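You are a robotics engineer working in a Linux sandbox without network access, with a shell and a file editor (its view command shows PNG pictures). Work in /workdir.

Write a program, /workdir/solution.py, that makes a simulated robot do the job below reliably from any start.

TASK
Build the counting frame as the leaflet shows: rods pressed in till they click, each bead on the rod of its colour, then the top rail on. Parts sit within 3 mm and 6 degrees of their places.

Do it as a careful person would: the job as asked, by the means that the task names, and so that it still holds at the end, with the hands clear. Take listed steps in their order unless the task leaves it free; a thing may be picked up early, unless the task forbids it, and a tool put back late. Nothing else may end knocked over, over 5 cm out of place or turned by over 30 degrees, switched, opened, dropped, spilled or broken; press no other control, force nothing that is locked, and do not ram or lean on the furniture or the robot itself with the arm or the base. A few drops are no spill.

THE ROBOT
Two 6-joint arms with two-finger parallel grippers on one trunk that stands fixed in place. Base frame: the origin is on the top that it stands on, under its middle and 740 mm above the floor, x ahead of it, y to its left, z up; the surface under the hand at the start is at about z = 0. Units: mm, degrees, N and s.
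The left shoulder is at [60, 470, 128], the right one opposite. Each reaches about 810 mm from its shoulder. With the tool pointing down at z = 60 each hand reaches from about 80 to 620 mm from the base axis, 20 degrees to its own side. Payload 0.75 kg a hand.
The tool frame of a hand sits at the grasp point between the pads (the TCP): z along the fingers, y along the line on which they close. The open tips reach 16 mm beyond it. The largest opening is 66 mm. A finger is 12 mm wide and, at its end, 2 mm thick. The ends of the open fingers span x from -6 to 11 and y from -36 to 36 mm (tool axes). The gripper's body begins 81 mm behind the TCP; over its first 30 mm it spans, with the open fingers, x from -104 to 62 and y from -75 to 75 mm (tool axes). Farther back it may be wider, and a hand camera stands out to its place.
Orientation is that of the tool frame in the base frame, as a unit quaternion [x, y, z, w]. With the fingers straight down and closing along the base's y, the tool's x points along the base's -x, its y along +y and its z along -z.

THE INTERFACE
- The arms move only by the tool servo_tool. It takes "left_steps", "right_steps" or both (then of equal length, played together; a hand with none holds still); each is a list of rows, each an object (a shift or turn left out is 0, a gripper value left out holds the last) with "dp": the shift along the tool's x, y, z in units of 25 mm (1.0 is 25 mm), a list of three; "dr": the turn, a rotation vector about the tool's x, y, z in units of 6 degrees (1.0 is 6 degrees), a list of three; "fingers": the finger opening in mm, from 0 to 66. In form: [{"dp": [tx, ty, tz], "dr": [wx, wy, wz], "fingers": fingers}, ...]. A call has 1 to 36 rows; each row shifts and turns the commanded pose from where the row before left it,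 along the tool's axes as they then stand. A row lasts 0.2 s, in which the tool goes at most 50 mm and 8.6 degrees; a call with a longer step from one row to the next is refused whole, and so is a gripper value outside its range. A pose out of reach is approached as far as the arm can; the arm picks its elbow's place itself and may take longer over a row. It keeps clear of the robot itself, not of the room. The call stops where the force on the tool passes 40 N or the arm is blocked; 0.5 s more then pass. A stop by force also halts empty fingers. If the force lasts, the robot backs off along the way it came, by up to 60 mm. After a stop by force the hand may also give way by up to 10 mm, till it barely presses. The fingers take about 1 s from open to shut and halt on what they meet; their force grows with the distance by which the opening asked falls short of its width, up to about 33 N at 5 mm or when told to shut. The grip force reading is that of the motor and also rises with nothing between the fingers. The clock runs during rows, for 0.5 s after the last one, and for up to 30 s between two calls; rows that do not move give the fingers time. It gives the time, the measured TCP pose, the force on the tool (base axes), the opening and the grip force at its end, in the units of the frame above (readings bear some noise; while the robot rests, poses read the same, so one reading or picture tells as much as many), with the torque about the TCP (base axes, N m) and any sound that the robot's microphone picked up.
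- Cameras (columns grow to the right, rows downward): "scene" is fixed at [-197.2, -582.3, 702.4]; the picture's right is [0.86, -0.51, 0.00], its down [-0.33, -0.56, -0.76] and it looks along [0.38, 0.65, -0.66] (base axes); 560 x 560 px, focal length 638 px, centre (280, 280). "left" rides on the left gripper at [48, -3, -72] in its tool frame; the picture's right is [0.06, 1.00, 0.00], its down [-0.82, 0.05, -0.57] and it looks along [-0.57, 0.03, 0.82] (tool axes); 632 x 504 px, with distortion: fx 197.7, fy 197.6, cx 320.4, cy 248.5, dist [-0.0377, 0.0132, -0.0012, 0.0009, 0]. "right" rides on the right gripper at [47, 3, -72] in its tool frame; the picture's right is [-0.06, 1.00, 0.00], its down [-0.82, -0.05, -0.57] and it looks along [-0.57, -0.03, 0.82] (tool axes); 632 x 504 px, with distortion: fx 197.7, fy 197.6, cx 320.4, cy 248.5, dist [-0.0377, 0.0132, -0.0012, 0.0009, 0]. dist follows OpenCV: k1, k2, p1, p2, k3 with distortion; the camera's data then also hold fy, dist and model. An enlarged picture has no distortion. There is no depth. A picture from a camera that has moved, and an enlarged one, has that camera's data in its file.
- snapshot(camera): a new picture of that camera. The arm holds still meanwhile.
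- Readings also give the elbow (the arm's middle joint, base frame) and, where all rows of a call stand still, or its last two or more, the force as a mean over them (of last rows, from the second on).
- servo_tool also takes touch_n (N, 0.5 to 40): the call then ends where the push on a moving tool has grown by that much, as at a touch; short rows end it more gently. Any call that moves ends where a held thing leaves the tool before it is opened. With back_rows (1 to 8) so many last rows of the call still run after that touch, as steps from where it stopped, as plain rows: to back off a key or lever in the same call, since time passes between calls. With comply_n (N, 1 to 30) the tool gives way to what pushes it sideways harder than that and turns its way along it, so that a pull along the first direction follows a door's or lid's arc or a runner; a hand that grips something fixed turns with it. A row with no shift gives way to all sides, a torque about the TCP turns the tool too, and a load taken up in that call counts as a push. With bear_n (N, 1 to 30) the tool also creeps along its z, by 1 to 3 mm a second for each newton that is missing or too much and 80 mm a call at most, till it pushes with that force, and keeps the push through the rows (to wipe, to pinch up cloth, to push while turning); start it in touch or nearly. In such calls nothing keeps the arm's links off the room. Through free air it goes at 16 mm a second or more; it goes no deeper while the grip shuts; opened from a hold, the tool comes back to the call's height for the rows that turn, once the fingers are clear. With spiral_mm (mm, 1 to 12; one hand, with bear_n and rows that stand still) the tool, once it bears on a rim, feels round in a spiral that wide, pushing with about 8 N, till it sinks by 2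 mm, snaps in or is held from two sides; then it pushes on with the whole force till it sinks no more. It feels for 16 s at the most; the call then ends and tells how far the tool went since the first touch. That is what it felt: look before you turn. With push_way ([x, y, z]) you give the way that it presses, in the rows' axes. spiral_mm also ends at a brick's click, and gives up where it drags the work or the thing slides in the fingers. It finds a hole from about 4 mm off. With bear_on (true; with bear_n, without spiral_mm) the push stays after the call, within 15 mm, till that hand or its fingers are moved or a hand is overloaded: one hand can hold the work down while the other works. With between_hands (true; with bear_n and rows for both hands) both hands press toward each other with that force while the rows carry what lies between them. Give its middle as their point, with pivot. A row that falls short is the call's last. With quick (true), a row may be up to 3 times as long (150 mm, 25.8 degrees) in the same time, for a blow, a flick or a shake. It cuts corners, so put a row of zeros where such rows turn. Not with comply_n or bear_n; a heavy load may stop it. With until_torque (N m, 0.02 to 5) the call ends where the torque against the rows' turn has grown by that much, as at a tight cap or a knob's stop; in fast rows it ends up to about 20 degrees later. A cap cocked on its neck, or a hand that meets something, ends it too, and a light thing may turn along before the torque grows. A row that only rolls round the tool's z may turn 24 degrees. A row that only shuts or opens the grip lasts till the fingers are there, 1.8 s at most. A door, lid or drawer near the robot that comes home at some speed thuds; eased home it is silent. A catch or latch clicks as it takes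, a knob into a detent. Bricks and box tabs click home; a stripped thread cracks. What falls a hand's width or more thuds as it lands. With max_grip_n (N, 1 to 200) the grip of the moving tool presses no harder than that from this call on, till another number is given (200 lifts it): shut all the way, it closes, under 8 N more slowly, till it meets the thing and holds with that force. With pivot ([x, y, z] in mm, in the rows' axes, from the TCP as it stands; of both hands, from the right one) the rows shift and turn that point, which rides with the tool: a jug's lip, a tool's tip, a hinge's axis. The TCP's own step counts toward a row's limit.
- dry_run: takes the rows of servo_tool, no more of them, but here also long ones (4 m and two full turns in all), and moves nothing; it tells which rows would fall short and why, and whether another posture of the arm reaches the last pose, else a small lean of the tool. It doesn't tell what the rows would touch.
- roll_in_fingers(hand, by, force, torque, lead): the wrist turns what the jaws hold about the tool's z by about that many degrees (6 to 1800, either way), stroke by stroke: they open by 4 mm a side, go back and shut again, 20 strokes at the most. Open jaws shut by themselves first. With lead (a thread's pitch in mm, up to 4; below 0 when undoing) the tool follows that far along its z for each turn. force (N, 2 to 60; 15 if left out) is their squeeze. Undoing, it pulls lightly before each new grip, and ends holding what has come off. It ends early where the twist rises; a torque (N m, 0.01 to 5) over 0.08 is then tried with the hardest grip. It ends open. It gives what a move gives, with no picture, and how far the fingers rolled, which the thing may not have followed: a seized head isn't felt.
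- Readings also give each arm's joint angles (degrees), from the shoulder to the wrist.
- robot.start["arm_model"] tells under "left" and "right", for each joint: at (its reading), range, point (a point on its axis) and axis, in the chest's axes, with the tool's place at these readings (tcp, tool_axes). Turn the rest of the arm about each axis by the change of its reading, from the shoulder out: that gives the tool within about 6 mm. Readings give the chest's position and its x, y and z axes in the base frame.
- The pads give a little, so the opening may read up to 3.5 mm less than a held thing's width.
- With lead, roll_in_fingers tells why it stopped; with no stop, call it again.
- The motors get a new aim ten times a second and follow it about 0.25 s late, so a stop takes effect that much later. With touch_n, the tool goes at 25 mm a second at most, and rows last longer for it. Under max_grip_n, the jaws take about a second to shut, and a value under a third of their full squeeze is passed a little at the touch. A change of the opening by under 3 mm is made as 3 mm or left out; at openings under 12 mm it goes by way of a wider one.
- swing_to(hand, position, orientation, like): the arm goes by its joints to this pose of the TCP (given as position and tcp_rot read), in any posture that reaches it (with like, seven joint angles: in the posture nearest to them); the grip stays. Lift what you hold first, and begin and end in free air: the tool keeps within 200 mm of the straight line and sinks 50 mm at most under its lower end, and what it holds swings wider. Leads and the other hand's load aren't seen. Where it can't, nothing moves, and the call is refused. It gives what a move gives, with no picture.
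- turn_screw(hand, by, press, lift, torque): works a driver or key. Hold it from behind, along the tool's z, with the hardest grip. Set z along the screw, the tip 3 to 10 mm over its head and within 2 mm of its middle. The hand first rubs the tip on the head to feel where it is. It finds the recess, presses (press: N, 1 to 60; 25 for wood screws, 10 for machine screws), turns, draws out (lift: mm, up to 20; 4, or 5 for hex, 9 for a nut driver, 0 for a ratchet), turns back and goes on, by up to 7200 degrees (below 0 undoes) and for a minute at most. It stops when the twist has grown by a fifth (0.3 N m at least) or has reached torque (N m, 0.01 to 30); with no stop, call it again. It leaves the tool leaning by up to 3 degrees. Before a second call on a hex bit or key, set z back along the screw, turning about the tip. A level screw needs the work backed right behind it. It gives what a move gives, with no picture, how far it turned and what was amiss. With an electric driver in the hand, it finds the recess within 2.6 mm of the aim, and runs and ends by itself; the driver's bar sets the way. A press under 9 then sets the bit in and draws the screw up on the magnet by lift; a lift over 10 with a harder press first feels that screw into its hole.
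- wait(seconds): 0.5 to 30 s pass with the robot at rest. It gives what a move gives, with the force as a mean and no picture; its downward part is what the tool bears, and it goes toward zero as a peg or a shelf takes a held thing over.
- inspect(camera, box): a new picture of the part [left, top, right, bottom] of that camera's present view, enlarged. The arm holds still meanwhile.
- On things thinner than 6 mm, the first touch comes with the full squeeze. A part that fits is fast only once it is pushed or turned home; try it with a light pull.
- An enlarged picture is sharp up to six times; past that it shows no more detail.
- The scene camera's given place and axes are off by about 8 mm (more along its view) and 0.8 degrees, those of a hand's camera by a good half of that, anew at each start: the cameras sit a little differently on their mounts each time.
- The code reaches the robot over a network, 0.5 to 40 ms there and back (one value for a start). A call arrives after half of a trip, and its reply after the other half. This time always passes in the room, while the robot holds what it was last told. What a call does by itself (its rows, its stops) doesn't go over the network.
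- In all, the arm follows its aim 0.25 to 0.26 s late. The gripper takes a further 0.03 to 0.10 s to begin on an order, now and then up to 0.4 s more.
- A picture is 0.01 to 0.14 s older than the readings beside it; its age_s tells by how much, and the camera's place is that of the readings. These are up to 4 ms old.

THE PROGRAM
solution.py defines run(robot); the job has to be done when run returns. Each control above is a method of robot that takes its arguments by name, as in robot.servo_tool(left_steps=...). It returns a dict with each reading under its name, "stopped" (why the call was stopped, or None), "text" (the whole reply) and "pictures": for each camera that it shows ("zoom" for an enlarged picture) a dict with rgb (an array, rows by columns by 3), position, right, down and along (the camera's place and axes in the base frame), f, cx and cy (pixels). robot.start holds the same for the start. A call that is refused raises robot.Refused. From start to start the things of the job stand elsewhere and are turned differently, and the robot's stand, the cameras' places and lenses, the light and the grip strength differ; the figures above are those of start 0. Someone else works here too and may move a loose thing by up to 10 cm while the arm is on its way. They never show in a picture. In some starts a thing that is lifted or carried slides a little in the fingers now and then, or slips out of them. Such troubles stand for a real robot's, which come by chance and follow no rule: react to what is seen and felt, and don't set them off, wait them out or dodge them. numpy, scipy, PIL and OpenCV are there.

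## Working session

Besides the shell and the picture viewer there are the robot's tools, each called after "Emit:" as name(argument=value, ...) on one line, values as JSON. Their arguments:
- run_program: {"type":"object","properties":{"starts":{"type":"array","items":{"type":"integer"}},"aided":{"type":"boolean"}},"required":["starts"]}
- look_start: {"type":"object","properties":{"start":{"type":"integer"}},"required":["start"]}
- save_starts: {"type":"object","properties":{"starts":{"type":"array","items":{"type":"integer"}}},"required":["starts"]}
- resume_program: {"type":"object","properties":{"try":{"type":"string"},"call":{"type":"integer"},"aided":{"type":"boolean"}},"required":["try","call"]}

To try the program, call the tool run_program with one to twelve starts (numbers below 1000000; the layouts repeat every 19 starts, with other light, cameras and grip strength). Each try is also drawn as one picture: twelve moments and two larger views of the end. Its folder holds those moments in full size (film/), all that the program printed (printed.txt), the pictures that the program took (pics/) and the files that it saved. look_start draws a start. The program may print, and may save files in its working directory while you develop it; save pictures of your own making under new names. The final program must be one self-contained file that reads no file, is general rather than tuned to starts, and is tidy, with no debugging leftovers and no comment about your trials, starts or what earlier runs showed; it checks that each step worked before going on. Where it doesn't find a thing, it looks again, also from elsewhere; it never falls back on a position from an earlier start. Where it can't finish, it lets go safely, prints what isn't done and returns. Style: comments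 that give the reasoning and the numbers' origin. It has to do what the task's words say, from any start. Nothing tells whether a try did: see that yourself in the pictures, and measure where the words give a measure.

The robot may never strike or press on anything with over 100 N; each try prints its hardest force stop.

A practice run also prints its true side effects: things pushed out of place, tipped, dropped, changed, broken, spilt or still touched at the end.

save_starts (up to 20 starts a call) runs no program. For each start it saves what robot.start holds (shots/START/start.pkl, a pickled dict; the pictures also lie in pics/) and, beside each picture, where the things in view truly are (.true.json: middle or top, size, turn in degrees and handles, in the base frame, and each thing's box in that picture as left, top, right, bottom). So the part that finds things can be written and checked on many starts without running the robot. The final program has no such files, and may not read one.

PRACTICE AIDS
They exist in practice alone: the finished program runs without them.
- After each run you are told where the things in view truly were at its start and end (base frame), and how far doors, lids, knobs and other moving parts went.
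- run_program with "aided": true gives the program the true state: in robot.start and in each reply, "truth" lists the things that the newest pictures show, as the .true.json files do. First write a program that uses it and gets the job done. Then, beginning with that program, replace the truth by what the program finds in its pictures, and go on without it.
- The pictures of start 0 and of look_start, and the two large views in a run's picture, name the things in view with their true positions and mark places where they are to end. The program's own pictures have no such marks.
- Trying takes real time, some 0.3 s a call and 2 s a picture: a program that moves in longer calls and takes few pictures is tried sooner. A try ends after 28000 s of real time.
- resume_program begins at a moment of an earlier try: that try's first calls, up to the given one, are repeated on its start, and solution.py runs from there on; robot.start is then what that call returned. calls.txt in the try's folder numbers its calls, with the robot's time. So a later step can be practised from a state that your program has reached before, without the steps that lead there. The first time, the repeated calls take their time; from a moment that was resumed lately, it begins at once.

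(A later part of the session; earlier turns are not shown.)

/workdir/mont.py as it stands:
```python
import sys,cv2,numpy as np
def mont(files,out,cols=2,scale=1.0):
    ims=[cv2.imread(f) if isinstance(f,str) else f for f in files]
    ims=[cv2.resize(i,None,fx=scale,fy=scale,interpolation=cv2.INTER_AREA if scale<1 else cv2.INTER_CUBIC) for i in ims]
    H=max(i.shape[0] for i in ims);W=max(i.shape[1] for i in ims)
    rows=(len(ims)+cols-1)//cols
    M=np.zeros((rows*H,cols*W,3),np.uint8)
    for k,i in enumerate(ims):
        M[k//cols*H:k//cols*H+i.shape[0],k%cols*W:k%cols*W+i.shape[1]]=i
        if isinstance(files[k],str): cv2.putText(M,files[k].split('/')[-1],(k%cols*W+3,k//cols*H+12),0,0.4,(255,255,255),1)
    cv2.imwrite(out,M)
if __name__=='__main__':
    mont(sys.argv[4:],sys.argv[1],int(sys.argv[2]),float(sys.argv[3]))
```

```bash
cd /workdir && cat src/60_hand.py src/70_calibrate.py src/75_plan.py
```

```text
# ------------------------------------------------------------------ the hands

MARGIN = 15.0     # kept from everything while travelling; the tool trails its path by up to 10 mm
CEILING = 148.0   # above the rods' tops (132): safe even if they have been moved meanwhile


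class Hand(Arm):
    """An arm with its camera, that finds its way round the things in the room."""

    def __init__(self, robot, side, room):
        super().__init__(robot, side)
        self.room, self.drawn_mount = room, self.mount
        view = robot.start["pictures"][side]
        self.gains = white_balance(view["rgb"])
        self.whole = Picture(view, self.mount, self.gains)   # the view, in the tool frame
        self.part = None                                     # what it holds
        self.shunned = []                                    # postures that were refused, or didn't work
        self.parking = pose(downward(0), (290, self.sign * 440, 330))

    def look(self, points=None, margin=10.0, past_load=True):
        """A picture; enlarged to these points, if any are given."""
        box = None
        if points is not None:
            own = apply(inv(self.tool), points)
            pixels, rim = self.whole.pixel(own), margin * self.whole.scale(own)
            low, high = pixels.min(0) - rim, pixels.max(0) + rim
            half = self.whole.size / 2 * np.clip(np.max((high - low) / self.whole.size), 1 / 6, 1)
            middle = np.clip((low + high) / 2, half, self.whole.size - half)
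            if half[0] < self.whole.size[0] / 3:
                box = np.r_[middle - half, middle + half].round().astype(int).tolist()
        if box:
            data = self.robot.inspect(camera=self.side, box=box)["pictures"]["zoom"]
        else:
            data = self.robot.snapshot(camera=self.side)["pictures"][self.side]
        picture = Picture(data, self.tool @ self.mount, self.gains)
        if self.part and past_load:
            shape = self.part.shape
            middle = UP * shape.size[2] / 2
            picture.blot_out(apply(self.tool @ self.part.held, (shape.cloud - middle) * (1 + 5 / shape.size) + middle))
        return picture

    def sees(self, tools, points):
        """Whether all points lie between the picture's upper edge (17 degrees
        behind the tool's z) and the fingertips (25 degrees before it)."""
        ray = np.einsum("nji,nkj->nki", tools[:, :3, :3], points - tools[:, None, :3, 3]) - self.mount[:3, 3]
        ahead, aside = np.degrees(np.arctan2(-ray[..., 0], ray[..., 2])), np.abs(ray[..., 1]) / ray[..., 2]
        return np.all((ahead > -13) & (ahead < 22) & (aside < 0.8), 1)

    def body(self, q, opening=None):
        """Where the gripper's points are, for a stack of joint angles. Without
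        an opening: as it is now, with what it holds."""
        points = hand_points(opening or self.width)
        if self.part and not opening:
            points = np.vstack([points, apply(self.part.held, self.part.shape.cloud)])
        tools = self.tool_at(q)
        return points @ tools[:, :3, :3].transpose(0, 2, 1) + tools[:, None, :3, 3]

    def gap(self, q, opening=None, skip=None):
        """Room left round the gripper and the forearm (45 mm in radius)."""
        q = np.reshape(q, (-1, 6))
        forearm = apply(self.stand, self.chain.forearm(q + self.zero))
        return np.minimum(self.room.gap(self.body(q, opening), skip), self.room.gap(forearm) - 45)

    def shun(self, tool):
        self.shunned.append(self.joints_for(tool))

    def shuns(self, q):
        return np.any(np.abs(q[:, None] - np.reshape(self.shunned, (-1, 6))).max(2) < 5, 1)

    def can_work(self, tool, rise):
        """Ask the robot about a pose and the way down to it."""
        path = self.joints_for(between(shifted(tool, UP * rise), tool, 15))
        allowed = self.allows(np.vstack([self.sweep(self.command, path[0]), path]))
        if not allowed:
            self.shun(tool)
        return allowed

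    def height(self, q):
        """Of the lowest point of the hand and its load."""
        return self.body(np.reshape(q, (-1, 6)))[..., 2].min()

    def sweep(self, a, b):
        """Joint angles from a to b, in steps that fit a row."""
        way = self.chain.forward(np.linspace(a, b, 9))
        length = np.linalg.norm(np.diff(way[:, :3, 3], axis=0), axis=1).max() * 8
        swing = np.linalg.norm(turn_of(way[1:, :3, :3] @ way[:-1, :3, :3].transpose(0, 2, 1)), axis=1).max() * 8
        return np.linspace(a, b, int(max(length / 36, swing / 7.5)) + 2)[1:]

    def ways_up(self, q):
        """Straight ways from q up to ever more room, if need be drawn back toward
        the shoulder, where the arm reaches higher; each with what speaks against it."""
        tool, height = self.tool_at(q), self.height(q)
        inward = unit((self.chain.shoulder - tool[:3, 3]) * [1, 1, 0])
        least, lacking = min(MARGIN, self.gap(q)[0] - 1), max(0.0, CEILING + 4 - height)
        ways = [(q[None], 5 * lacking)]
        for rise in {lacking / 2, lacking, lacking + 40, lacking + 90, lacking + 160} - {0}:
            for back in (0, 50, 100, 170):
                path = self.joints_for(between(tool, shifted(tool, UP * rise + inward * back), 30))
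                if self.chain.in_range(path).all() and self.gap(path).min() > least:
                    ways.append((np.vstack([q, path]), rise + back + 5 * max(0.0, lacking - rise)))
                    break
        return ways

    def route(self, goal):
        """Joint angles that lead up and across, and then down to the goal's,
        without touching anything. None if there is no such way."""
        ups, downs = self.ways_up(self.q), self.ways_up(goal)
        options = sorted(((up, down, a + b) for up, a in ups for down, b in downs), key=lambda option: option[2])
        for up, down, _ in options:
            across = self.sweep(up[-1], down[-1])
            fine = np.linspace(up[-1], down[-1], 2 * len(across) + 1)
            route = np.vstack([up[1:], across]), down[::-1][1:]
            if self.gap(fine).min() > MARGIN and self.height(fine) > MARGIN and self.allows(np.vstack(route)):
                return route
        return None

    def can_go(self, goal):
        q = self.joints_for(goal)
        return self.chain.in_range(q) and self.gap(q)[0] > MARGIN and self.route(q) is not None

    def go(self, path, **options):
        """Follow a path through free air and come to rest at its end."""
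        went = self.follow(path, rest=2, **options)
        self.check_grip()
        if not went:
            raise Trouble(f"the {self.side} hand was stopped on its way")

    def shift(self, goal, **options):
        """Go straight to a pose nearby."""
        path = self.joints_for(between(self.tool, goal, 12))
        if not self.chain.in_range(path[-1]):
            raise Trouble(f"the {self.side} hand doesn't reach that far")
        if not self.in_step:
            self.get_in_step()
        self.go(path, **options)

    def travel(self, goal, check=None):
        """Go to a pose. check is shown a picture before the hand comes down among the things."""
        if not self.in_step:
            self.get_in_step()
        route = self.route(self.joints_for(goal))
        if route is None:
            raise Trouble(f"the {self.side} hand finds no free way")
        across, down = route
        if check and self.height(self.joints_for(goal)) < CEILING and len(down):
            self.go(across)
            check(self.look())
            self.go(down)
        else:
            self.go(np.vstack([across, down]))
        self.in_step = False

    def park(self):
        if np.linalg.norm(self.tool[:3, 3] - self.parking[:3, 3]) > 50:
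            self.travel(self.parking)

    def holds(self, shape):
        """The pads give, so the opening reads up to 3.5 mm less than the part's width."""
        return -3.5 < self.width - shape.thickness < 1.5

    def check_grip(self):
        if self.part and not self.holds(self.part.shape):
            part, self.part = self.part, None
            self.room.parts.remove(part)
            raise Trouble(f"the {part} slipped out of the fingers")

# ---------------------------------------------------------------- calibration

def sight_base(picture, near=(250, 50), span=350):
    """Pose of the base as a camera of uncertain pose sees it, or None."""
    score, guess = BASE.seek([picture], near, span)
    if score > 0.4:
        fits = [Fit(picture, BASE.outline, way, (30, 30, 20, 5, 5, 8), 8) for way in BASE.ways(guess)]
        fit = max(fits, key=lambda fit: fit.support + 0.2 * dots_seen(picture, fit.pose))
        if fit.support > 0.8:
            return Fit(picture, BASE.outline, fit.pose, (30, 30, 30, 8, 8, 8), 2).pose
    return None


def calibration_views(hand, base, count):
    """Postures that show the whole base and differ as much as can be."""
    low, high = np.array([-90, -45, -5, -70, 30, -130]), np.array([90, 50, 125, 70, 120, 130])
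    low, high = np.maximum(low, hand.chain.limits[:, 0] + 8), np.minimum(high, hand.chain.limits[:, 1] - 8)
    q = np.random.default_rng(0).uniform(low, high, (60000, 6))
    tools = hand.tool_at(q)
    ray = base[:3, 3] - (tools @ hand.mount)[:, :3, 3]
    good = (hand.sees(tools, apply(base, BASE.corners * [1.15, 1.3, 1])) & hand.chain.in_range(q, 4)
            & (angle_between(ray, -UP) < 42) & (np.linalg.norm(ray, axis=1) < 560) & (tools[:, 2, 3] > 180)
            & (angle_between(tools[:, :3, 2], -UP) < 45) & (hand.sign * tools[:, 1, 3] > -130))
    q = q[good]
    q = q[hand.gap(q) > 2 * MARGIN] if len(q) else q
    chosen = [hand.q]
    for _ in range(min(count, len(q))):
        apart = np.linalg.norm((q[:, None] - chosen) * [1, 1, 1, 1, 1, 0.5], axis=2).min(1)
        chosen.append(q[apart.argmax()])
    return sorted(chosen[1:], key=lambda view: view[5])   # the wrist's roll is the slow joint


def adjust(hand, sights, base, doubt):
    """Find the joints' zeros, the camera's seat, the arm's stand and the base's
    place from sights of the base, each a pair of joint readings and the base's
    pose in the camera. doubt says how well base is known (mm and degrees).
    Gives the base's pose and each sight's miss in mm."""
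    q, seen = (np.array(column) for column in zip(*sights))
    foot = pose(pos=hand.chain.shoulder * [1, 1, 0])
    # How far each unknown usually is from its drawn value, in the order of parts().
    spread = np.r_[[1] * 3, [3] * 3, [4] * 3, [0.4] * 3, 6, 6, 1, 0.6, 0.6, doubt]

    def parts(x):
        stand = foot @ nudge(np.r_[x[12:17], 0]) @ inv(foot)
        return x[:6], hand.drawn_mount @ nudge(x[6:12]), stand, base @ flat(*x[17:])

    def misses(x):
        zero, mount, stand, place = parts(x)
        error = inv(place) @ stand @ hand.chain.forward(q + zero) @ mount @ seen
        middle = BASE.holes[1]
        return np.hstack([(error @ np.append(middle, 1))[:, :3] - middle, 3 * turn_of(error[:, :3, :3])])

    def cost(x):
        return np.r_[misses(x).ravel() / 0.35, x / spread]   # sights scatter by 0.35 mm and 0.12 degrees

    x = least_squares(cost, np.zeros(20), x_scale=spread).x
    hand.zero, hand.mount, hand.stand, place = parts(x)
    hand.whole.camera = hand.mount
    return place, np.abs(misses(x)).max(1)


def calibrate(hand, base, known):
    """The fingertips lie up to 6 degrees from where they are read, mostly because
    each joint's zero is off. Sights of the base from several sides bring that
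    down to about half a mm. Gives the base's pose; if that is known, it is kept,
    so that both arms agree on where things are."""
    sights, found, miss = [], base, None
    doubt = (0.3, 0.3, 0.1) if known else (100, 100, 30)
    for q in calibration_views(hand, base, 8):
        if not hand.can_go(hand.tool_at(q)):
            continue
        hand.travel(hand.tool_at(q))
        picture = hand.look(apply(found, BASE.corners), margin=45 if len(sights) < 2 else 20)
        place = sight_base(picture, found[:2, 3], 170)
        if place is not None:
            sights.append((hand.q, inv(picture.camera) @ place))
            found, miss = adjust(hand, sights, base, doubt)
    while len(sights) > 5 and miss.max() > 1.2:   # leave out a sight that disagrees with the others
        del sights[miss.argmax()]
        found, miss = adjust(hand, sights, base, doubt)
    if len(sights) < 5 or miss.max() > 2.5:
        raise Trouble(f"the {hand.side} hand's sights of the base don't agree")
    return found

# ------------------------------------------------------------------- planning

ROD_TOP = BASE.size[2] - ROD.sunk + ROD.size[2]


class Step:
    """One part to be put on the base. Heights are those of its underside: where
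    it meets its counterpart, where it is let go and where it is to end."""

    def __init__(self, shape, hole, meets, ends, free=None, colour=None):
        self.shape, self.hole, self.colour, self.kind = shape, hole, colour, (shape, colour)
        self.meets, self.ends, self.free = meets, ends, free or ends
        self.rise = max(shape.clear, meets + 20 - self.free)   # from there up to where the hand takes aim

    def seat(self, base, height):
        return base @ pose(pos=(BASE.holes[self.hole][0], 0, height))

    def __str__(self):
        what = f"{self.colour} bead" if self.colour else self.shape.name
        return what + ("" if self.shape is RAIL else f" at the {ROD_COLOURS[self.hole]} dot")


def leaflet_steps():
    """The steps in the leaflet's order. A bead is let go 60 mm up at the lowest,
    which keeps the camera above the rods; it slides the last 32 mm."""
    top, steps = BASE.size[2], []
    steps += [Step(ROD, hole, top, top - ROD.sunk) for hole in range(3)]
    for colour, count in BEADS.items():
        for ends in top + BEAD.size[2] * np.arange(count):
            steps.append(Step(BEAD, ROD_COLOURS.index(colour), ROD_TOP, ends, max(60, ends + 3), colour))
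    return steps + [Step(RAIL, 1, ROD_TOP, top - ROD.sunk + ROD.shoulder)]


def ease(hand, tools, part, rise, least):
    """How well the hand can work on a part at each of these poses, coming from
    rise above it: room to spare (15 mm at most) less the strain on the joints.
    It is -inf out of reach or with less than the least room."""
    q = np.array([hand.joints_for(shifted(tools, UP * rise * share)) for share in (0, 0.5, 1)])
    good, score = hand.chain.in_range(q, 4).all(0) & ~hand.shuns(q[0]), np.full(len(tools), -np.inf)
    if good.any():
        q = q[:, good]
        gap = np.min([hand.gap(level, part.shape.opening, part) for level in q], 0)
        # The wrist is stiffest unrolled, and a nearly straight elbow has no reach to spare.
        strain = np.abs(q[0][:, [3, 5]]) @ [0.06, 0.03] + 0.4 * np.maximum(0, 36 - q[2, :, 2])
        # The robot is likely to refuse the gripper's middle within about 190 mm of the arm's own foot.
        from_foot = (tools[good] @ [0, 0, -60, 1])[:, :3] - hand.chain.shoulder * [1, 1, 0]
        strain += np.maximum(0, 200 - np.linalg.norm(from_foot, axis=1))
        score[good] = np.where(gap > least, np.minimum(gap, 15) - strain, -np.inf)
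    return score


def best_pick(hand, part, grasp):
    """Ease of the best way to take a part, the part's pose turned to suit that
    way, and the pose it will have in the tool."""
    shape = part.shape
    ways = shape.ways(part.place)
    tools = ways @ grasp
    # Leaning, a fingertip's corner comes lower; it has to stay 2.5 mm off what the part lies on.
    tips = np.array([(x, y * (shape.opening / 2 + 2), 16, 1) for x in (-6, 6) for y in (-1, 1)])
    rise = np.maximum(0, apply(part.place, shape.corners)[:, 2].min() + 2.5 - (tools @ tips.T)[:, 2].min(1))
    tools = shifted(tools, np.outer(rise, UP))
    score = np.where(rise < 7, ease(hand, tools, part, shape.clear, 2), -np.inf)
    best = score.argmax()
    return score[best], ways[best], inv(tools[best]) @ ways[best]


def best_drop(hand, part, held, goal, rise):
    """Ease of the best way to bring a held part to its goal, and the goal turned to suit that way."""
    ways = part.shape.ways(goal)
    score = ease(hand, ways @ inv(held), part, rise, 2 if goal[2, 3] < 5 else 6)
    return score.max(), ways[score.argmax()]


def best_carry(hands, parts, goal, rise, for_fitting=True):
    """The easiest way to bring one of these parts to a goal: hand, part, its
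    turned pose, its pose in the tool and the turned goal. None if there is no way."""
    best, plan = -np.inf, None
    for cost, grasp in parts[0].shape.grasps(for_fitting):
        if best > 30 - cost:
            break
        for hand in hands:
            for part in parts:
                picking, way, held = best_pick(hand, part, grasp)
                if picking + 15 - cost > best:
                    dropping, end = best_drop(hand, part, held, goal, rise)
                    if picking + dropping - cost > best:
                        best, plan = picking + dropping - cost, (hand, part, way, held, end)
    return plan


def free_spots(room, hands, shape):
    """Poses on the bare mat with room for a part and the fingers round it,
    those first that both arms reach best."""
    grid = [flat(x, y, yaw) for x in range(80, 481, 25) for y in range(-300, 301, 25)
            for yaw in ((0,) if shape.is_round else (0, 45, 90, 135))]
    gaps = room.gap(np.array([apply(place, shape.cloud) for place in grid]))

    def drawback(entry):
        return max(np.linalg.norm((entry[0][:3, 3] - hand.chain.shoulder)[:2]) for hand in hands) - min(entry[1], 70)

    return [place for place, gap in sorted(zip(grid, gaps), key=drawback) if gap > 25]
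```

```bash
cd /workdir && cat src/80_job.py; cat dev/log.py; cat mk.sh
```

```text
# -------------------------------------------------------------------- the job

# Where the left hand looks round from: x, y, heading and lean, 330 mm up; the
# right hand does so mirrored. The second set is for what the first didn't show.
STATIONS = ([(80, 230, 0, -8), (260, 230, 0, 0), (370, 230, 0, 18)],
            [(150, 120, -60, 10), (300, 150, -45, 15), (160, 260, 90, 0), (330, 330, 45, 10)])

# Hardest push. A rod clicks at about 15 N, and slides in the fingers at 20 to 26 N.
PUSH = {ROD: 22, PIN: 32, RAIL: 12}


class Job:
    def __init__(self, robot):
        self.room = Room()
        self.hands = [Hand(robot, side, self.room) for side in ("left", "right")]
        self.todo = leaflet_steps()
        self.base = self.block = None
        self.built = {}   # the parts on the base, by their steps

    # ---- knowing where things are

    def loose(self, shape, colour=None):
        return [part for part in self.room.parts if part.shape is shape and part.colour == colour
                and part.held is None and part not in self.built.values()]

    def set_base(self, place):
        self.base.place = place
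        for step, part in self.built.items():
            part.place = step.seat(place, step.ends)

    def call_on(self, hand):
        """Only one hand is over the table at a time."""
        for other in self.hands:
            if other is not hand:
                other.park()

    def views(self, stations):
        for hand in self.hands:
            self.call_on(hand)
            for x, y, heading, lean in stations:
                goal = pose(downward(hand.sign * heading, lean), (x, hand.sign * y, 330))
                if hand.reaches(goal) and hand.can_go(goal):
                    hand.travel(goal)
                    yield hand.look()

    def get_ready(self):
        """Until the table has been looked over, the hands stay above the tallest
        thing on it, the leaflet."""
        self.room.put("unseen", flat(500, 0, 0), (800, 1000, 270))
        sights = (sight_base(picture) for stations in STATIONS for picture in self.views(stations))
        place = next((sight for sight in sights if sight is not None), None)
        if place is None:
            raise Trouble("the base isn't to be seen")
        place = flat(*place[:2, 3], yaw_of(place))
        for hand in self.hands:
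            self.call_on(hand)
            place = calibrate(hand, place, known=hand is not self.hands[0])
        self.base = Part(BASE, place)

    def survey(self):
        """Find everything afresh; from more places if the next part doesn't show."""
        pictures, step = [], self.todo[0]
        for stations in STATIONS:
            pictures += self.views(stations)
            base, leaflet, tray = find_board(pictures, BASE), find_leaflet(pictures), find_tray(pictures)
            if base is None or leaflet is None:
                continue
            self.room.boxes.pop("unseen", None)
            self.room.put_leaflet(leaflet)
            if tray is not None:
                self.room.put_tray(tray)
            self.set_base(base)
            held = [hand.part for hand in self.hands if hand.part]
            self.room.parts = [self.base, *self.built.values(), *held]
            self.room.parts += self.find_loose(pictures)
            left = len(self.loose(step.shape, step.colour))
            if step in self.built and left >= sum(other.kind == step.kind for other in self.todo):
                self.room.parts.remove(self.built.pop(step))   # it has come off again
            if held or left or step in self.built:
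                return
        raise Trouble(f"no {step}, or the base or the leaflet, is to be seen")

    def find_loose(self, pictures):
        found = [Part(board, place) for board in (BLOCK, RAIL) if (place := find_board(pictures, board)) is not None]
        boards = [self.base, *found]
        for block in (part for part in boards if part.shape is BLOCK):
            found += [Part(ROD, pose(pos=hole - UP * (ROD.sunk + 1))) for hole in apply(block.place, BLOCK.holes)
                      if rod_stands(pictures, hole)]
        holes = apply(self.base.place, BASE.holes)
        for colour in BEADS:
            found += [Part(BEAD, place, colour) for place in find_beads(pictures, colour, boards)
                      if np.linalg.norm(holes[:, :2] - place[:2, 3], axis=1).min() > 15]
        return found

    def check_unmoved(self, picture):
        """Someone may have moved a thing: then the mat shows where it was. The
        outer 12 mm don't count, as the hands themselves drag things a little."""
        for part in self.room.parts:
            if isinstance(part.shape, Board) and part.held is None and part.place[2, 3] < 5:
                if part.shape.shows(picture, part.place, "mat", inset=12) > 0.2:
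                    raise Trouble(f"the {part} isn't where it was")

    def locate(self, hand, part):
        """Take a close look at a part that should be under the hand."""
        picture = hand.look(apply(part.place, part.shape.corners))
        fit = part.shape.fit(picture, part.place)
        if fit is None:
            raise Trouble(f"the {part} isn't where it was")
        return fit

    def measure_grip(self, hand):
        """A part shifts as the fingers shut and may slide on the way, so see how it sits in them."""
        part = hand.part
        shape, guess = part.shape, hand.tool @ part.held
        picture = hand.look(apply(guess, shape.corners), margin=6, past_load=False)
        fit = Fit(picture, shape.held_outline, guess, (4, 1, 4, 1.5, 5, 0.01 if shape.is_round else 1.5), 3,
                  UP * shape.grip_height)
        if fit.support > 0.4:
            part.held = inv(hand.tool) @ fit.pose
        return fit

    # ---- handling parts

    def take(self, hand, part, way, held):
        """Shut the fingers on a part."""
        shape, part.place = part.shape, way
        self.call_on(hand)
        hand.grip(shape.opening, rest=0)
        hand.travel(shifted(way @ inv(held), UP * shape.clear), self.check_unmoved)
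        fit = self.locate(hand, part)
        part.place = fit.pose if isinstance(shape, Rod) else levelled(fit, UP * shape.size[2], fit.pose[2, 3])
        goal = part.place @ inv(held)
        hand.shift(shifted(goal, UP * 3))
        hand.trim(goal, (0, 0, PAD), within=0.8)
        hand.grip(0, rest=2)
        if not hand.holds(shape):
            hand.grip(shape.opening)
            raise Trouble(f"the fingers didn't shut on the {part}")
        hand.part, part.held, hand.clicked = part, held, False

    def pick(self, hand, part, way, held):
        self.take(hand, part, way, held)
        hand.shift(shifted(hand.tool, UP * part.shape.clear))

    def let_go(self, hand, place, rise):
        part, above = hand.part, shifted(hand.tool, UP * rise)
        hand.relax()
        hand.grip(part.shape.opening, rest=2)
        hand.part, part.held, part.place = None, None, place
        hand.shift(above)

    def lay_aside(self, hand, spot):
        part = hand.part
        _, way = best_drop(hand, part, part.held, spot, part.shape.clear)
        hand.travel(shifted(way @ inv(part.held), UP * part.shape.clear), self.check_unmoved)
        self.measure_grip(hand)
        goal = way @ inv(part.held)
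        hand.shift(shifted(goal, UP * 5))
        hand.lower(goal, part.held[:3, 3], 5, short=-1)
        self.let_go(hand, way, part.shape.clear)

    def choose(self, parts, goal, rise, for_fitting=True):
        """The easiest way to take one of these parts for a goal that the robot allows, or None."""
        while plan := best_carry(self.hands, parts, goal, rise, for_fitting):
            hand, part, way, held, end = plan
            self.call_on(hand)
            if hand.can_work(way @ inv(held), part.shape.clear) and hand.can_work(end @ inv(held), rise):
                return plan[:4]
        return None

    def fetch(self, step):
        """Take up a part for this step. Where no hand can bring it to the base in
        one go, it is first laid on the mat where one can."""
        parts, goal = self.loose(step.shape, step.colour), step.seat(self.base.place, step.free)
        if not parts:
            raise Trouble(f"no {step} is left")
        plan = self.choose(parts, goal, step.rise)
        if plan is None and step.shape is not ROD:
            for spot in free_spots(self.room, self.hands, step.shape)[:12]:
                if (best_carry(self.hands, [Part(step.shape, spot)], goal, step.rise)
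                        and (first := self.choose(parts, spot, step.shape.clear, for_fitting=False))):
                    self.pick(*first)
                    self.lay_aside(first[0], spot)
                    plan = self.choose([first[1]], goal, step.rise)
                    break
        if plan is None:
            raise Trouble(f"the {step} is out of reach")
        self.pick(*plan)
        return plan[0]

    def aim(self, hand, step):
        """The tool's pose for letting the part go, from fresh looks at the base and the part."""
        part = hand.part
        score, way = best_drop(hand, part, part.held, step.seat(self.base.place, step.free), step.rise)
        if score == -np.inf:
            raise Trouble(f"the {step} can't be put on as it is held")
        own = inv(self.base.place) @ way
        above = view = shifted(way @ inv(part.held), UP * step.rise)
        if step.shape is RAIL:   # from straight above, it hides the base
            views = [shifted(above, way[:3, 1] * aside) for aside in (65, -65, 45, -45)]
            view = max(views, key=lambda view: hand.reaches(view) * min(25, hand.gap(hand.joints_for(view))[0]))
        hand.travel(view, self.check_unmoved)
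        self.set_base(levelled(self.locate(hand, self.base), BASE.holes[step.hole]))
        if view is not above:
            hand.shift(above)
        self.measure_grip(hand)
        return self.base.place @ own @ inv(part.held)

    def thread(self, hand, step):
        """Bring the held part into its hole or onto its rod, lifting it and taking
        aim again when it catches. Gives the tool's pose for letting go."""
        for _ in range(4):
            goal = self.aim(hand, step)
            # A bead is on once it is past the rod's shoulder; the rod and the rail go on to their seats.
            level = max(step.free, step.meets - 22)
            inside, point = shifted(goal, UP * (level - step.free)), hand.part.held[:3, 3]
            ready = hand.lifted(inside, point, step.meets + 3 - level)
            hand.shift(shifted(ready, UP * 2))
            hand.trim(ready, point)
            if hand.lower(inside, point, 12, short=0 if step.shape is BEAD else 5) < 2:
                return goal
            hand.shift(shifted(goal, UP * step.rise))
        raise Trouble(f"the {step} catches each time")

    def mount(self, hand, step):
        part, goal = hand.part, self.thread(hand, step)
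        if step.shape is BEAD:
            hand.shift(goal)
        else:
            hand.lower(goal, part.held[:3, 3], PUSH[step.shape], short=-5)
            if hand.pressing < 5 and not hand.clicked:
                raise Trouble(f"the {step} met no seat")
        self.built[step], part.fast = part, hand.clicked
        self.let_go(hand, step.seat(self.base.place, step.ends), step.rise)

    def press_home(self, step):
        """A rod that hasn't clicked stands straight in its hole once it is let go.
        Taken by its pin, it can't slide in the fingers: their tips bear on its shoulder."""
        rod = self.built[step]
        rod.shape = PIN
        plan = self.choose([rod], rod.place, PIN.clear)
        if plan is None:
            raise Trouble(f"the {step} is out of reach")
        hand = plan[0]
        self.take(*plan)
        hand.lower(hand.tool, rod.held[:3, 3], PUSH[PIN], short=-8)
        rod.fast = hand.clicked
        self.let_go(hand, rod.place, PIN.clear)
        return hand

    def look_at(self, step):
        """Bring a hand above the part of this step."""
        part = self.built[step]
        goal = step.seat(self.base.place, step.free)
        options = [(*best_drop(hand, part, inv(grasp), goal, step.rise), hand, grasp, cost)
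                   for hand in self.hands for cost, grasp in part.shape.grasps(True)]
        score, way, hand, grasp, _ = max(options, key=lambda option: option[0] - option[4])
        if score == -np.inf:
            raise Trouble(f"the {step} is out of reach")
        self.call_on(hand)
        hand.travel(shifted(way @ grasp, UP * step.rise), self.check_unmoved)
        return hand

    def confirm(self, hand, step):
        """See that the part sits where it should; a rod must have clicked, too."""
        part = self.built[step]
        if step.shape is ROD and not part.fast:
            hand = self.press_home(step)
        self.set_base(levelled(self.locate(hand, self.base), BASE.holes[step.hole]))
        if step.shape is BEAD:
            if not BEAD.tops_stack(hand.look(apply(part.place, BEAD.corners)), part.place):
                raise Trouble(f"the {step} isn't on its rod")
            return
        fit = self.locate(hand, part)
        high = (apply(fit.pose, part.shape.corners) - apply(part.place, part.shape.corners))[:, 2].max()
        if step.shape is ROD and not part.fast and high > 0.7:
            raise Trouble(f"the {step} doesn't click")
        if high > 3:
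            raise Trouble(f"the {step} doesn't sit well")

    def do(self, step):
        if step in self.built:
            hand = self.look_at(step)
        else:
            hand = next((hand for hand in self.hands if hand.part), None) or self.fetch(step)
            self.call_on(hand)
            self.mount(hand, step)
        self.confirm(hand, step)

    def work(self):
        failures, surveyed = 0, False
        while self.todo and failures < 5:
            try:
                if self.base is None:
                    self.get_ready()
                if not surveyed:
                    self.survey()
                self.do(self.todo[0])
                self.todo.pop(0)
                failures, surveyed = 0, True
            except Trouble as trouble:
                print(f"Looking again: {trouble}.")
                failures, surveyed = failures + 1, False

    def leave(self):
        """Set down what is still held, and take the hands away."""
        for hand in self.hands:
            try:
                if hand.part:
                    self.lay_aside(hand, next(spot for spot in free_spots(self.room, [hand], hand.part.shape)))
                hand.park()
            except Trouble as trouble:
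                print(f"Not cleared away: {trouble}.")


def run(robot):
    job = Job(robot)
    job.work()
    job.leave()
    print("Not done: " + ", ".join(map(str, job.todo)) + "." if job.todo else "The counting frame is built.")

# ---- dev logging
import pickle,sys,traceback
np.set_printoptions(precision=2,suppress=True,linewidth=200)
PICS=[]; CTX=[]
import builtins
_LOG=[]
def print(*a,**k):
    t=' '.join(map(str,a)); _LOG.append(t)
    if not t.startswith((' ','STEP','survey','ready')): builtins.print(t)
def _wrap(cls,name,after=None,before=None):
    f=getattr(cls,name)
    def g(self,*a,**k):
        CTX.append(name)
        if before: before(self,*a,**k)
        try: r=f(self,*a,**k)
        finally: CTX.pop()
        if after: after(self,r,*a,**k)
        return r
    setattr(cls,name,g)
def _look(self,p,*a,**k):
    PICS.append(dict(tag='/'.join(c for c in CTX if c not in('do','mount','fetch','thread','travel')),rgb=(p.rgb*255).clip(0,255).astype(np.uint8),focal=p.focal,centre=p.centre,lens=p.lens,camera=p.camera,tool=self.tool,side=self.side,q=self.q))
_wrap(Hand,'look',_look)
def _loc(self,f,hand,part):
    d=inv(part.place)@f.pose; PICS[-1].update(fit=f.pose,guess=part.place,shape=part.shape.name,colour=part.colour)
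    print(f'   [{len(PICS)-1}] locate {part}: sup {f.support:.2f} d',d[:3,3],turn_of(d[:3,:3]))
def _loc0(self,hand,part): self._last=(part.place,part.shape.name)
_wrap(Job,'locate',_loc)
def _mg0(self,hand): hand._held0=hand.part.held
def _mg(self,f,hand):
    g=hand.tool@hand._held0; d=inv(g)@f.pose; h=UP*hand.part.shape.grip_height; PICS[-1].update(fit=f.pose,guess=g,shape=hand.part.shape.name,colour=hand.part.colour,held=True)
    print(f'   [{len(PICS)-1}] grip: sup {f.support:.2f} d',apply(d,h)-h,turn_of(d[:3,:3]),'tip',d[:3,3],'w',hand.width,'g',hand.reply[hand.side+'_finger_force'])
_wrap(Job,'measure_grip',_mg,_mg0)
def _trim(self,r,goal,point=(0,0,0),**k): print('   trim',r,apply(self.tool,point)-apply(goal,point),turn_of(self.tool[:3,:3]@goal[:3,:3].T))
_wrap(Arm,'trim',_trim)
def _low0(self,*a,**k): self._tr=[]
def _low(self,r,goal,pt,force,short=0):
    print(f'   lower {r:.1f} click {self.clicked} F',self.force,'lat/z/Fz/est:',' '.join(f'{np.linalg.norm((apply(t,pt)-apply(goal,pt))[:2]):.1f}/{(apply(t,pt)-apply(goal,pt))[2]:.0f}/{F[2]:.0f}/{e:.0f}' for t,F,e in self._tr),'tilt',turn_of(self.tool[:3,:3]@goal[:3,:3].T))
MOVES=[]
def _fol0(self,path,**k): self._q0=self.q
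def _fol(self,r,path,**k): MOVES.append(dict(side=self.side,ctx=list(CTX),q0=self._q0,path=path[-3:],q=self.q,cmd=self.command,ok=r,held=bool(self.part)))
_wrap(Arm,'follow',_fol,_fol0)
_wrap(Arm,'lower',_low,_low0)
def _send(self,r,*a,**k):
    if CTX and 'lower' in CTX: self._tr.append((self.tool,self.force,(self.command[1]-self.q[1]-self.lag(self.q)[1,1])*4600/np.linalg.norm((self.tool[:3,3]-self.chain.shoulder)[:2])))
    t=[l for l in self.reply['text'].split('\n') if 'heard' in l or 'reach' in l]
    if not r or t: print('   !! send',CTX,r,self.reply['stopped'],t,'t',self.reply['t'],self.tool[:3,3])
_wrap(Arm,'send',_send)
_wrap(Arm,'allows',lambda s,r,p: None if r else print('   !! refused',CTX,p[-1].round(0)))
_wrap(Job,'do',before=lambda s,st:print('STEP',st,'t',max(h.reply['t'] for h in s.hands)))
_wrap(Job,'take',before=lambda s,h,p,way,held:print(f'  pick {p} {h.side} lean {angle_between(held[:3,2],-UP):.0f} at',way[:3,3],h.joints_for(way@inv(held)).round(0)))
_wrap(Job,'survey',lambda s,r:print('survey:',[(str(p),p.place[:3,3].round(0).tolist()) for p in s.room.parts if p not in s.built.values()]))
_wrap(Job,'get_ready',lambda s,r:print('ready',[(h.zero.round(1).tolist()) for h in s.hands],s.base.place[:2,3],yaw_of(s.base.place)))
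for n in('shift','travel'): _wrap(Hand,n)
for n in('aim','confirm','press_home','look_at','lay_aside','let_go','thread','mount','fetch'): _wrap(Job,n)
_run=run
def run(robot):
    try: _run(robot)
    except Exception: print(traceback.format_exc())
    finally:
        open('log.txt','w').write('\n'.join(_LOG)+'\n')
        for e in PICS: e['jpg']=cv2.imencode('.jpg',e.pop('rgb')[...,::-1],[cv2.IMWRITE_JPEG_QUALITY,97])[1]
        pickle.dump(PICS,open('pics.pkl','wb')); pickle.dump(MOVES,open('moves.pkl','wb'))
#!/bin/bash
cd /workdir; cat src/*.py dev/log.py > solution.py; python -m py_compile solution.py && python -m pyflakes solution.py 2>/dev/null | head
```

```bash
cd /workdir && ls runs/022_start35 && cat runs/022_start35/printed.txt | head -30; grep -n "" runs/022_start35/log.txt | tail -50 | cut -c1-260; cat dev/lib.py dev/mm.py dev/t11.py
```

```text
calls.txt
film
film.png
log.txt
moves.pkl
pics
pics.pkl
printed.txt
solution.py
Looking again: the blue bead at the blue dot can't be put on as it is held.
Looking again: the blue bead at the blue dot can't be put on as it is held.
Looking again: the blue bead at the blue dot can't be put on as it is held.
Looking again: the blue bead at the blue dot can't be put on as it is held.
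Looking again: the blue bead at the blue dot can't be put on as it is held.
Not done: blue bead at the blue dot, blue bead at the blue dot, yellow bead at the yellow dot, yellow bead at the yellow dot, yellow bead at the yellow dot, yellow bead at the yellow dot, top rail.
50:   [48] locate red bead: sup 0.97 d [-0.19  0.63 -0.2 ] [-0.    0.27  0.  ]
51:   trim True [ 0.43 -0.83 -0.37] [-1.08 -0.07 -0.05]
52:   [50] grip: sup 0.92 d [-0.23 -0.03  0.85] [ 0.55 -0.71 -0.  ] tip [-0.13  0.04  0.85] w 31.8 g 28.8
53:   lower 1.9 click False F [-1.1 -5.5  8.6] lat/z/Fz/est: 0.8/4/4/2 0.3/1/2/1 0.4/1/6/3 0.5/1/9/6 tilt [-0.37 -0.01  0.05]
54:  pick red bead left lean 0 at [155.   0.   0.] [78. 32. 84.  1. 66.  3.]
55:   [52] locate red bead: sup 1.00 d [-1.55 -0.11  0.64] [ 0.22  0.05 -0.  ]
56:   trim True [-0.08  0.66 -0.49] [ 0.16  0.02 -0.11]
57:   [53] locate base: sup 0.55 d [-0.13  0.19  0.54] [ 0.02  0.02 -0.  ]
58:   [54] grip: sup 0.86 d [-0.5  -0.68  0.82] [ 0.03 -0.33  0.  ] tip [-0.46 -0.68  0.82] w 31.8 g 28.7
59:   trim True [ 0.26 -0.1   0.13] [ 0.77  0.63 -0.19]
60:   lower 0.1 click False F [-2.3  3.1  1.1] lat/z/Fz/est: 0.3/24/-0/1 0.3/23/1/-1 0.4/22/0/-2 0.4/21/-2/-1 0.8/20/-1/-0 0.8/18/1/-1 0.6/18/2/1 0.7/16/1/-1 0.8/15/2/-2 0.7/14/1/-3 0.8/13/0/-1 0.8/12/1/-1 0.7/11/0/-1 0.8/10/1/-2 0.3/8/2/-4 0.7/7/1/-4 0.6/6/1/
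61:   [55] locate base: sup 0.75 d [1.32 0.49 0.43] [ 0.    0.02 -0.49]
62:STEP red bead at the red dot t 373.2
63:  pick red bead right lean 0 at [ 190.74 -261.53    4.2 ] [ 61.  -5. 140.  -2.  45.   1.]
64:   [58] locate red bead: sup 0.97 d [0.21 0.18 0.31] [-0.23  0.19 -0.  ]
65:   trim True [-0.67 -0.45 -0.83] [-0.56  0.43  0.06]
66:   [60] grip: sup 0.88 d [ 0.57 -0.04  1.05] [-0.41 -0.89  0.  ] tip [ 0.69 -0.09  1.06] w 31.8 g 28.9
67:   lower 1.8 click False F [-1.2 -8.   7.1] lat/z/Fz/est: 0.9/1/4/-0 0.0/1/5/2 0.5/1/7/5 tilt [-0.07 -0.1   0.01]
68:  pick red bead left lean 10 at [155.   0.   0.] [79. 26. 95. -0. 51.  4.]
69:   [62] locate red bead: sup 0.99 d [-1.94 -0.45  0.32] [ 0.26 -0.19 -0.  ]
70:   trim True [-0.72 -0.27  1.04] [0.16 0.05 0.08]
71:   [63] locate base: sup 0.73 d [-0.05  0.23  0.55] [ 0.   -0.02  0.1 ]
72:   [64] grip: sup 0.86 d [-0.23 -0.72  1.3 ] [ 0.11 -0.5  -0.  ] tip [-0.16 -0.71  1.3 ] w 31.8 g 28.7
73:   trim True [ 0.26 -0.22 -0.66] [ 0.43  0.15 -0.04]
74:   lower -0.1 click False F [-3.2  2.6  0.2] lat/z/Fz/est: 1.1/23/-1/1 0.8/21/-0/-4 1.1/20/-1/-3 1.1/20/-0/3 1.0/19/2/3 1.4/18/1/2 1.1/16/2/-0 1.1/15/-0/0 1.1/15/3/5 2.0/13/4/1 1.0/11/2/-3 0.8/10/-1/-1 0.7/10/1/-1 0.7/8/2/-1 0.7/7/3/-1 0.9/7/3/4 0.6/6/6/5 1
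75:   [65] locate base: sup 0.81 d [0.35 0.42 0.66] [-0.01 -0.06 -0.48]
76:STEP blue bead at the blue dot t 452.8
77:  pick blue bead left lean 30 at [ 166.64 -148.25    4.47] [ 84.  44.  68. -17.  44.  34.]
78:   [68] locate blue bead: sup 0.96 d [-1.72 -0.36  0.16] [ 0.06 -0.54  0.  ]
79:   trim True [ 0.37  0.28 -0.36] [-0.22 -0.05  0.18]
80:   [69] locate base: sup 0.65 d [ 0.52  0.17 -0.12] [-0.01 -0.02 -0.  ]
81:   [70] grip: sup 0.76 d [-2.5  -0.82  0.19] [ 0.32  1.08 -0.  ] tip [-2.64 -0.78  0.19] w 32.1 g 28.4
82:   trim True [-0.29  0.26  0.78] [ 0.46  0.14 -0.26]
83:   lower 7.9 click False F [-3.   1.9 13.1] lat/z/Fz/est: 0.6/24/2/-1 0.5/23/1/-2 0.9/21/-1/-0 1.1/20/1/1 0.6/19/4/-0 0.9/17/-1/-2 1.0/16/3/-0 1.0/15/2/-2 0.1/13/-0/-3 0.3/12/-0/-2 0.4/10/1/-2 0.6/8/2/-5 0.2/8/3/-2 0.3/8/2/3 0.3/8/8/7 0.2/8/13/12 tilt [-0.3
84:Looking again: the blue bead at the blue dot can't be put on as it is held.
85:survey: [('base', [209.0, 247.0, 0.0]), ('blue bead', [165.0, -147.0, 5.0]), ('rod block', [330.0, 243.0, 0.0]), ('top rail', [333.0, -46.0, 0.0]), ('blue bead', [77.0, -287.0, 4.0]), ('yellow bead', [133.0, -276.0, 2.0]), ('yellow bead', [123.0, -216.0, 2.
86:STEP blue bead at the blue dot t 511.1
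87:Looking again: the blue bead at the blue dot can't be put on as it is held.
88:survey: [('base', [209.0, 247.0, 0.0]), ('blue bead', [165.0, -147.0, 5.0]), ('rod block', [330.0, 243.0, 0.0]), ('top rail', [333.0, -46.0, 0.0]), ('blue bead', [77.0, -287.0, 4.0]), ('yellow bead', [134.0, -277.0, 2.0]), ('yellow bead', [180.0, -208.0, 3.
89:STEP blue bead at the blue dot t 544.7
90:Looking again: the blue bead at the blue dot can't be put on as it is held.
91:survey: [('base', [209.0, 246.0, 0.0]), ('blue bead', [165.0, -147.0, 5.0]), ('rod block', [331.0, 242.0, 0.0]), ('top rail', [333.0, -46.0, 0.0]), ('blue bead', [77.0, -286.0, 4.0]), ('yellow bead', [133.0, -276.0, 2.0]), ('yellow bead', [123.0, -216.0, 2.
92:STEP blue bead at the blue dot t 578.5
93:Looking again: the blue bead at the blue dot can't be put on as it is held.
94:survey: [('base', [209.0, 247.0, 0.0]), ('blue bead', [165.0, -147.0, 5.0]), ('rod block', [330.0, 243.0, 0.0]), ('top rail', [333.0, -46.0, 0.0]), ('blue bead', [77.0, -287.0, 4.0]), ('yellow bead', [180.0, -207.0, 3.0]), ('yellow bead', [134.0, -276.0, 2.
95:STEP blue bead at the blue dot t 612.0
96:Looking again: the blue bead at the blue dot can't be put on as it is held.
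97:   [96] grip: sup 0.67 d [ 1.87 -0.06 -4.19] [-0.35  2.1   0.  ] tip [ 1.59 -0.1  -4.19] w 31.8 g 28.7
98:   lower 2.5 click False F [-1.   5.8 14.8] lat/z/Fz/est: 0.8/3/1/-4 0.3/3/3/-2 0.4/2/3/1 0.7/2/12/3 0.7/2/15/10 tilt [ 0.89 -0.08  0.01]
99:Not done: blue bead at the blue dot, blue bead at the blue dot, yellow bead at the yellow dot, yellow bead at the yellow dot, yellow bead at the yellow dot, yellow bead at the yellow dot, top rail.
import glob,pickle,sys
exec(''.join(open(f).read() for f in sorted(glob.glob('/workdir/src/*.py'))))
np.set_printoptions(precision=2,suppress=True,linewidth=200)
class Fake:
    def __init__(s,start): s.start=start
def camof(d): return pose(Rotation.from_matrix(np.array([d[k] for k in('right','down','along')]).T).as_matrix(),d['position'])
def bgr(p): return np.ascontiguousarray((np.clip(p.rgb,0,1)*255).astype(np.uint8)[...,::-1])
def draw(im,p,f,outline,k=1):
    P,T=outline(apply(inv(f.pose),p.camera[:3,3]))
    h=getattr(f,'hits',np.zeros(len(P),bool))
    if len(h)!=len(P): h=np.zeros(len(P),bool)
    for u,ok in zip((p.pixel(apply(f.pose,P))+.5)*k-.5,h):
        if np.abs(u).max()<5000: cv2.circle(im,tuple((u*16).round().astype(int).tolist()),16,(0,255,0) if ok else (255,0,255),-1,cv2.LINE_AA,4)
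    return im
def classes(p):
    im=np.zeros(p.rgb.shape,np.uint8)
    for c,col in dict(mat=(0,90,0),wood=(40,120,200),red=(0,0,255),blue=(255,0,0),yellow=(0,255,255),paper=(255,255,255)).items(): im[p.mask(c)]=col
    return im
sys.path.insert(0,'/workdir')
from mont import mont
def topic(e,cam=None):
    return Picture(dict(rgb=e['rgb'],f=e['focal'][0],fy=e['focal'][1],cx=e['centre'][0]+.5,cy=e['centre'][1]+.5,dist=e['lens']),e['camera'] if cam is None else cam,1)
def load(run): return pickle.load(open(f'/workdir/runs/{run}/pics.pkl','rb'))
def load(run):
    E=pickle.load(open(f'/workdir/runs/{run}/pics.pkl','rb'))
    for e in E:
        if 'jpg' in e: e['rgb']=np.ascontiguousarray(cv2.imdecode(e['jpg'],1)[...,::-1])
    return E
SH={s.name:s for s in(BASE,BLOCK,RAIL,ROD,BEAD)}
# montage of pictures from several runs: mm.py cols scale run:i,j run:k ...
from lib import *
ims=[]
for a in sys.argv[3:]:
    run,idx=a.split(':'); P=load(run)
    for i in idx.split(','):
        e=P[int(i)]; im=np.ascontiguousarray(e['rgb'][...,::-1])
        if 'fit' in e:
            class F: pose=e['fit']
            sh=SH[e['shape']]; draw(im,topic(e),F,sh.held_outline if e.get('held') else sh.outline)
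        cv2.putText(im,f"{run[4:]} {i} {e['tag']}",(5,20),0,0.7,(255,255,255),2); ims.append(im)
mont(ims,'/workdir/v/a.png',int(sys.argv[1]),float(sys.argv[2]))
from lib import *
import json,time,os
def layout(s):
    T={}
    for f in glob.glob(f'/workdir/shots/{s}/**/*.true.json',recursive=True):
        J=json.load(open(f)); J=J if isinstance(J,list) else J.get('things',J)
        for t in J:
            l=T.setdefault(t['name'],[])
            if all(np.linalg.norm(np.subtract(t['centre'],u['centre']))>5 for u in l): l.append(t)
    return T
def tp(t): return flat(t['centre'][0],t['centre'][1],t['yaw'],t['foot_top_z'][0])
if __name__=='__main__':
  for s in range(19):
    S=pickle.load(open(f'shots/{s}/start.pkl','rb')); T=layout(s); room=Room(); H=[Hand(Fake(S),x,room) for x in('left','right')]
    if 'counting frame base' not in T: print(s,'no base'); continue
    base=Part(BASE,tp(T['counting frame base'][0])); room.parts.append(base)
    loose=[Part(sh,tp(t)) for n,sh in(('rod',ROD),('bead',BEAD),('top rail',RAIL)) for t in T.get(n,[])]; room.parts+=loose
    for t in T.get('rod block',[]): room.parts.append(Part(BLOCK,tp(t)))
    for t in T.get('bead tray',[]): room.put_tray(tp(t))
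    for t in T.get('leaflet',[]): room.put_leaflet(tp(t)@flat(0,-95,0))
    out=[]; t0=time.time()
    for st in leaflet_steps():
        c=[p for p in loose if p.shape is st.shape]
        if not c: out.append('?'); continue
        if st.shape is BEAD: c=c[:1]
        goal=st.seat(base.place,st.free); pl=best_carry(H,c,goal,st.rise)
        if pl is None:
            part=c[0]; o='NONE'
            for n,spot in enumerate(free_spots(room,H,st.shape)[:12]):
                a=best_carry(H,c,spot,40,st.shape.offsets); b=a and best_carry(H,[Part(st.shape,spot)],goal,st.rise)
                if b: o=f"relay{n}({a[0].side[0]}{angle_between(a[3][:3,2],-UP):.0f},{inv(a[3])[0,3]:.0f})"; break
            out.append(o)
        else:
            h,part,way,held,_=pl; out.append(f"{h.side[0]}{angle_between(held[:3,2],-UP):.0f}")
        loose.remove(part); part.place=st.seat(base.place,st.ends)
    print(s,base.place[:2,3],' '.join(out),'t %.1f'%(time.time()-t0))
```

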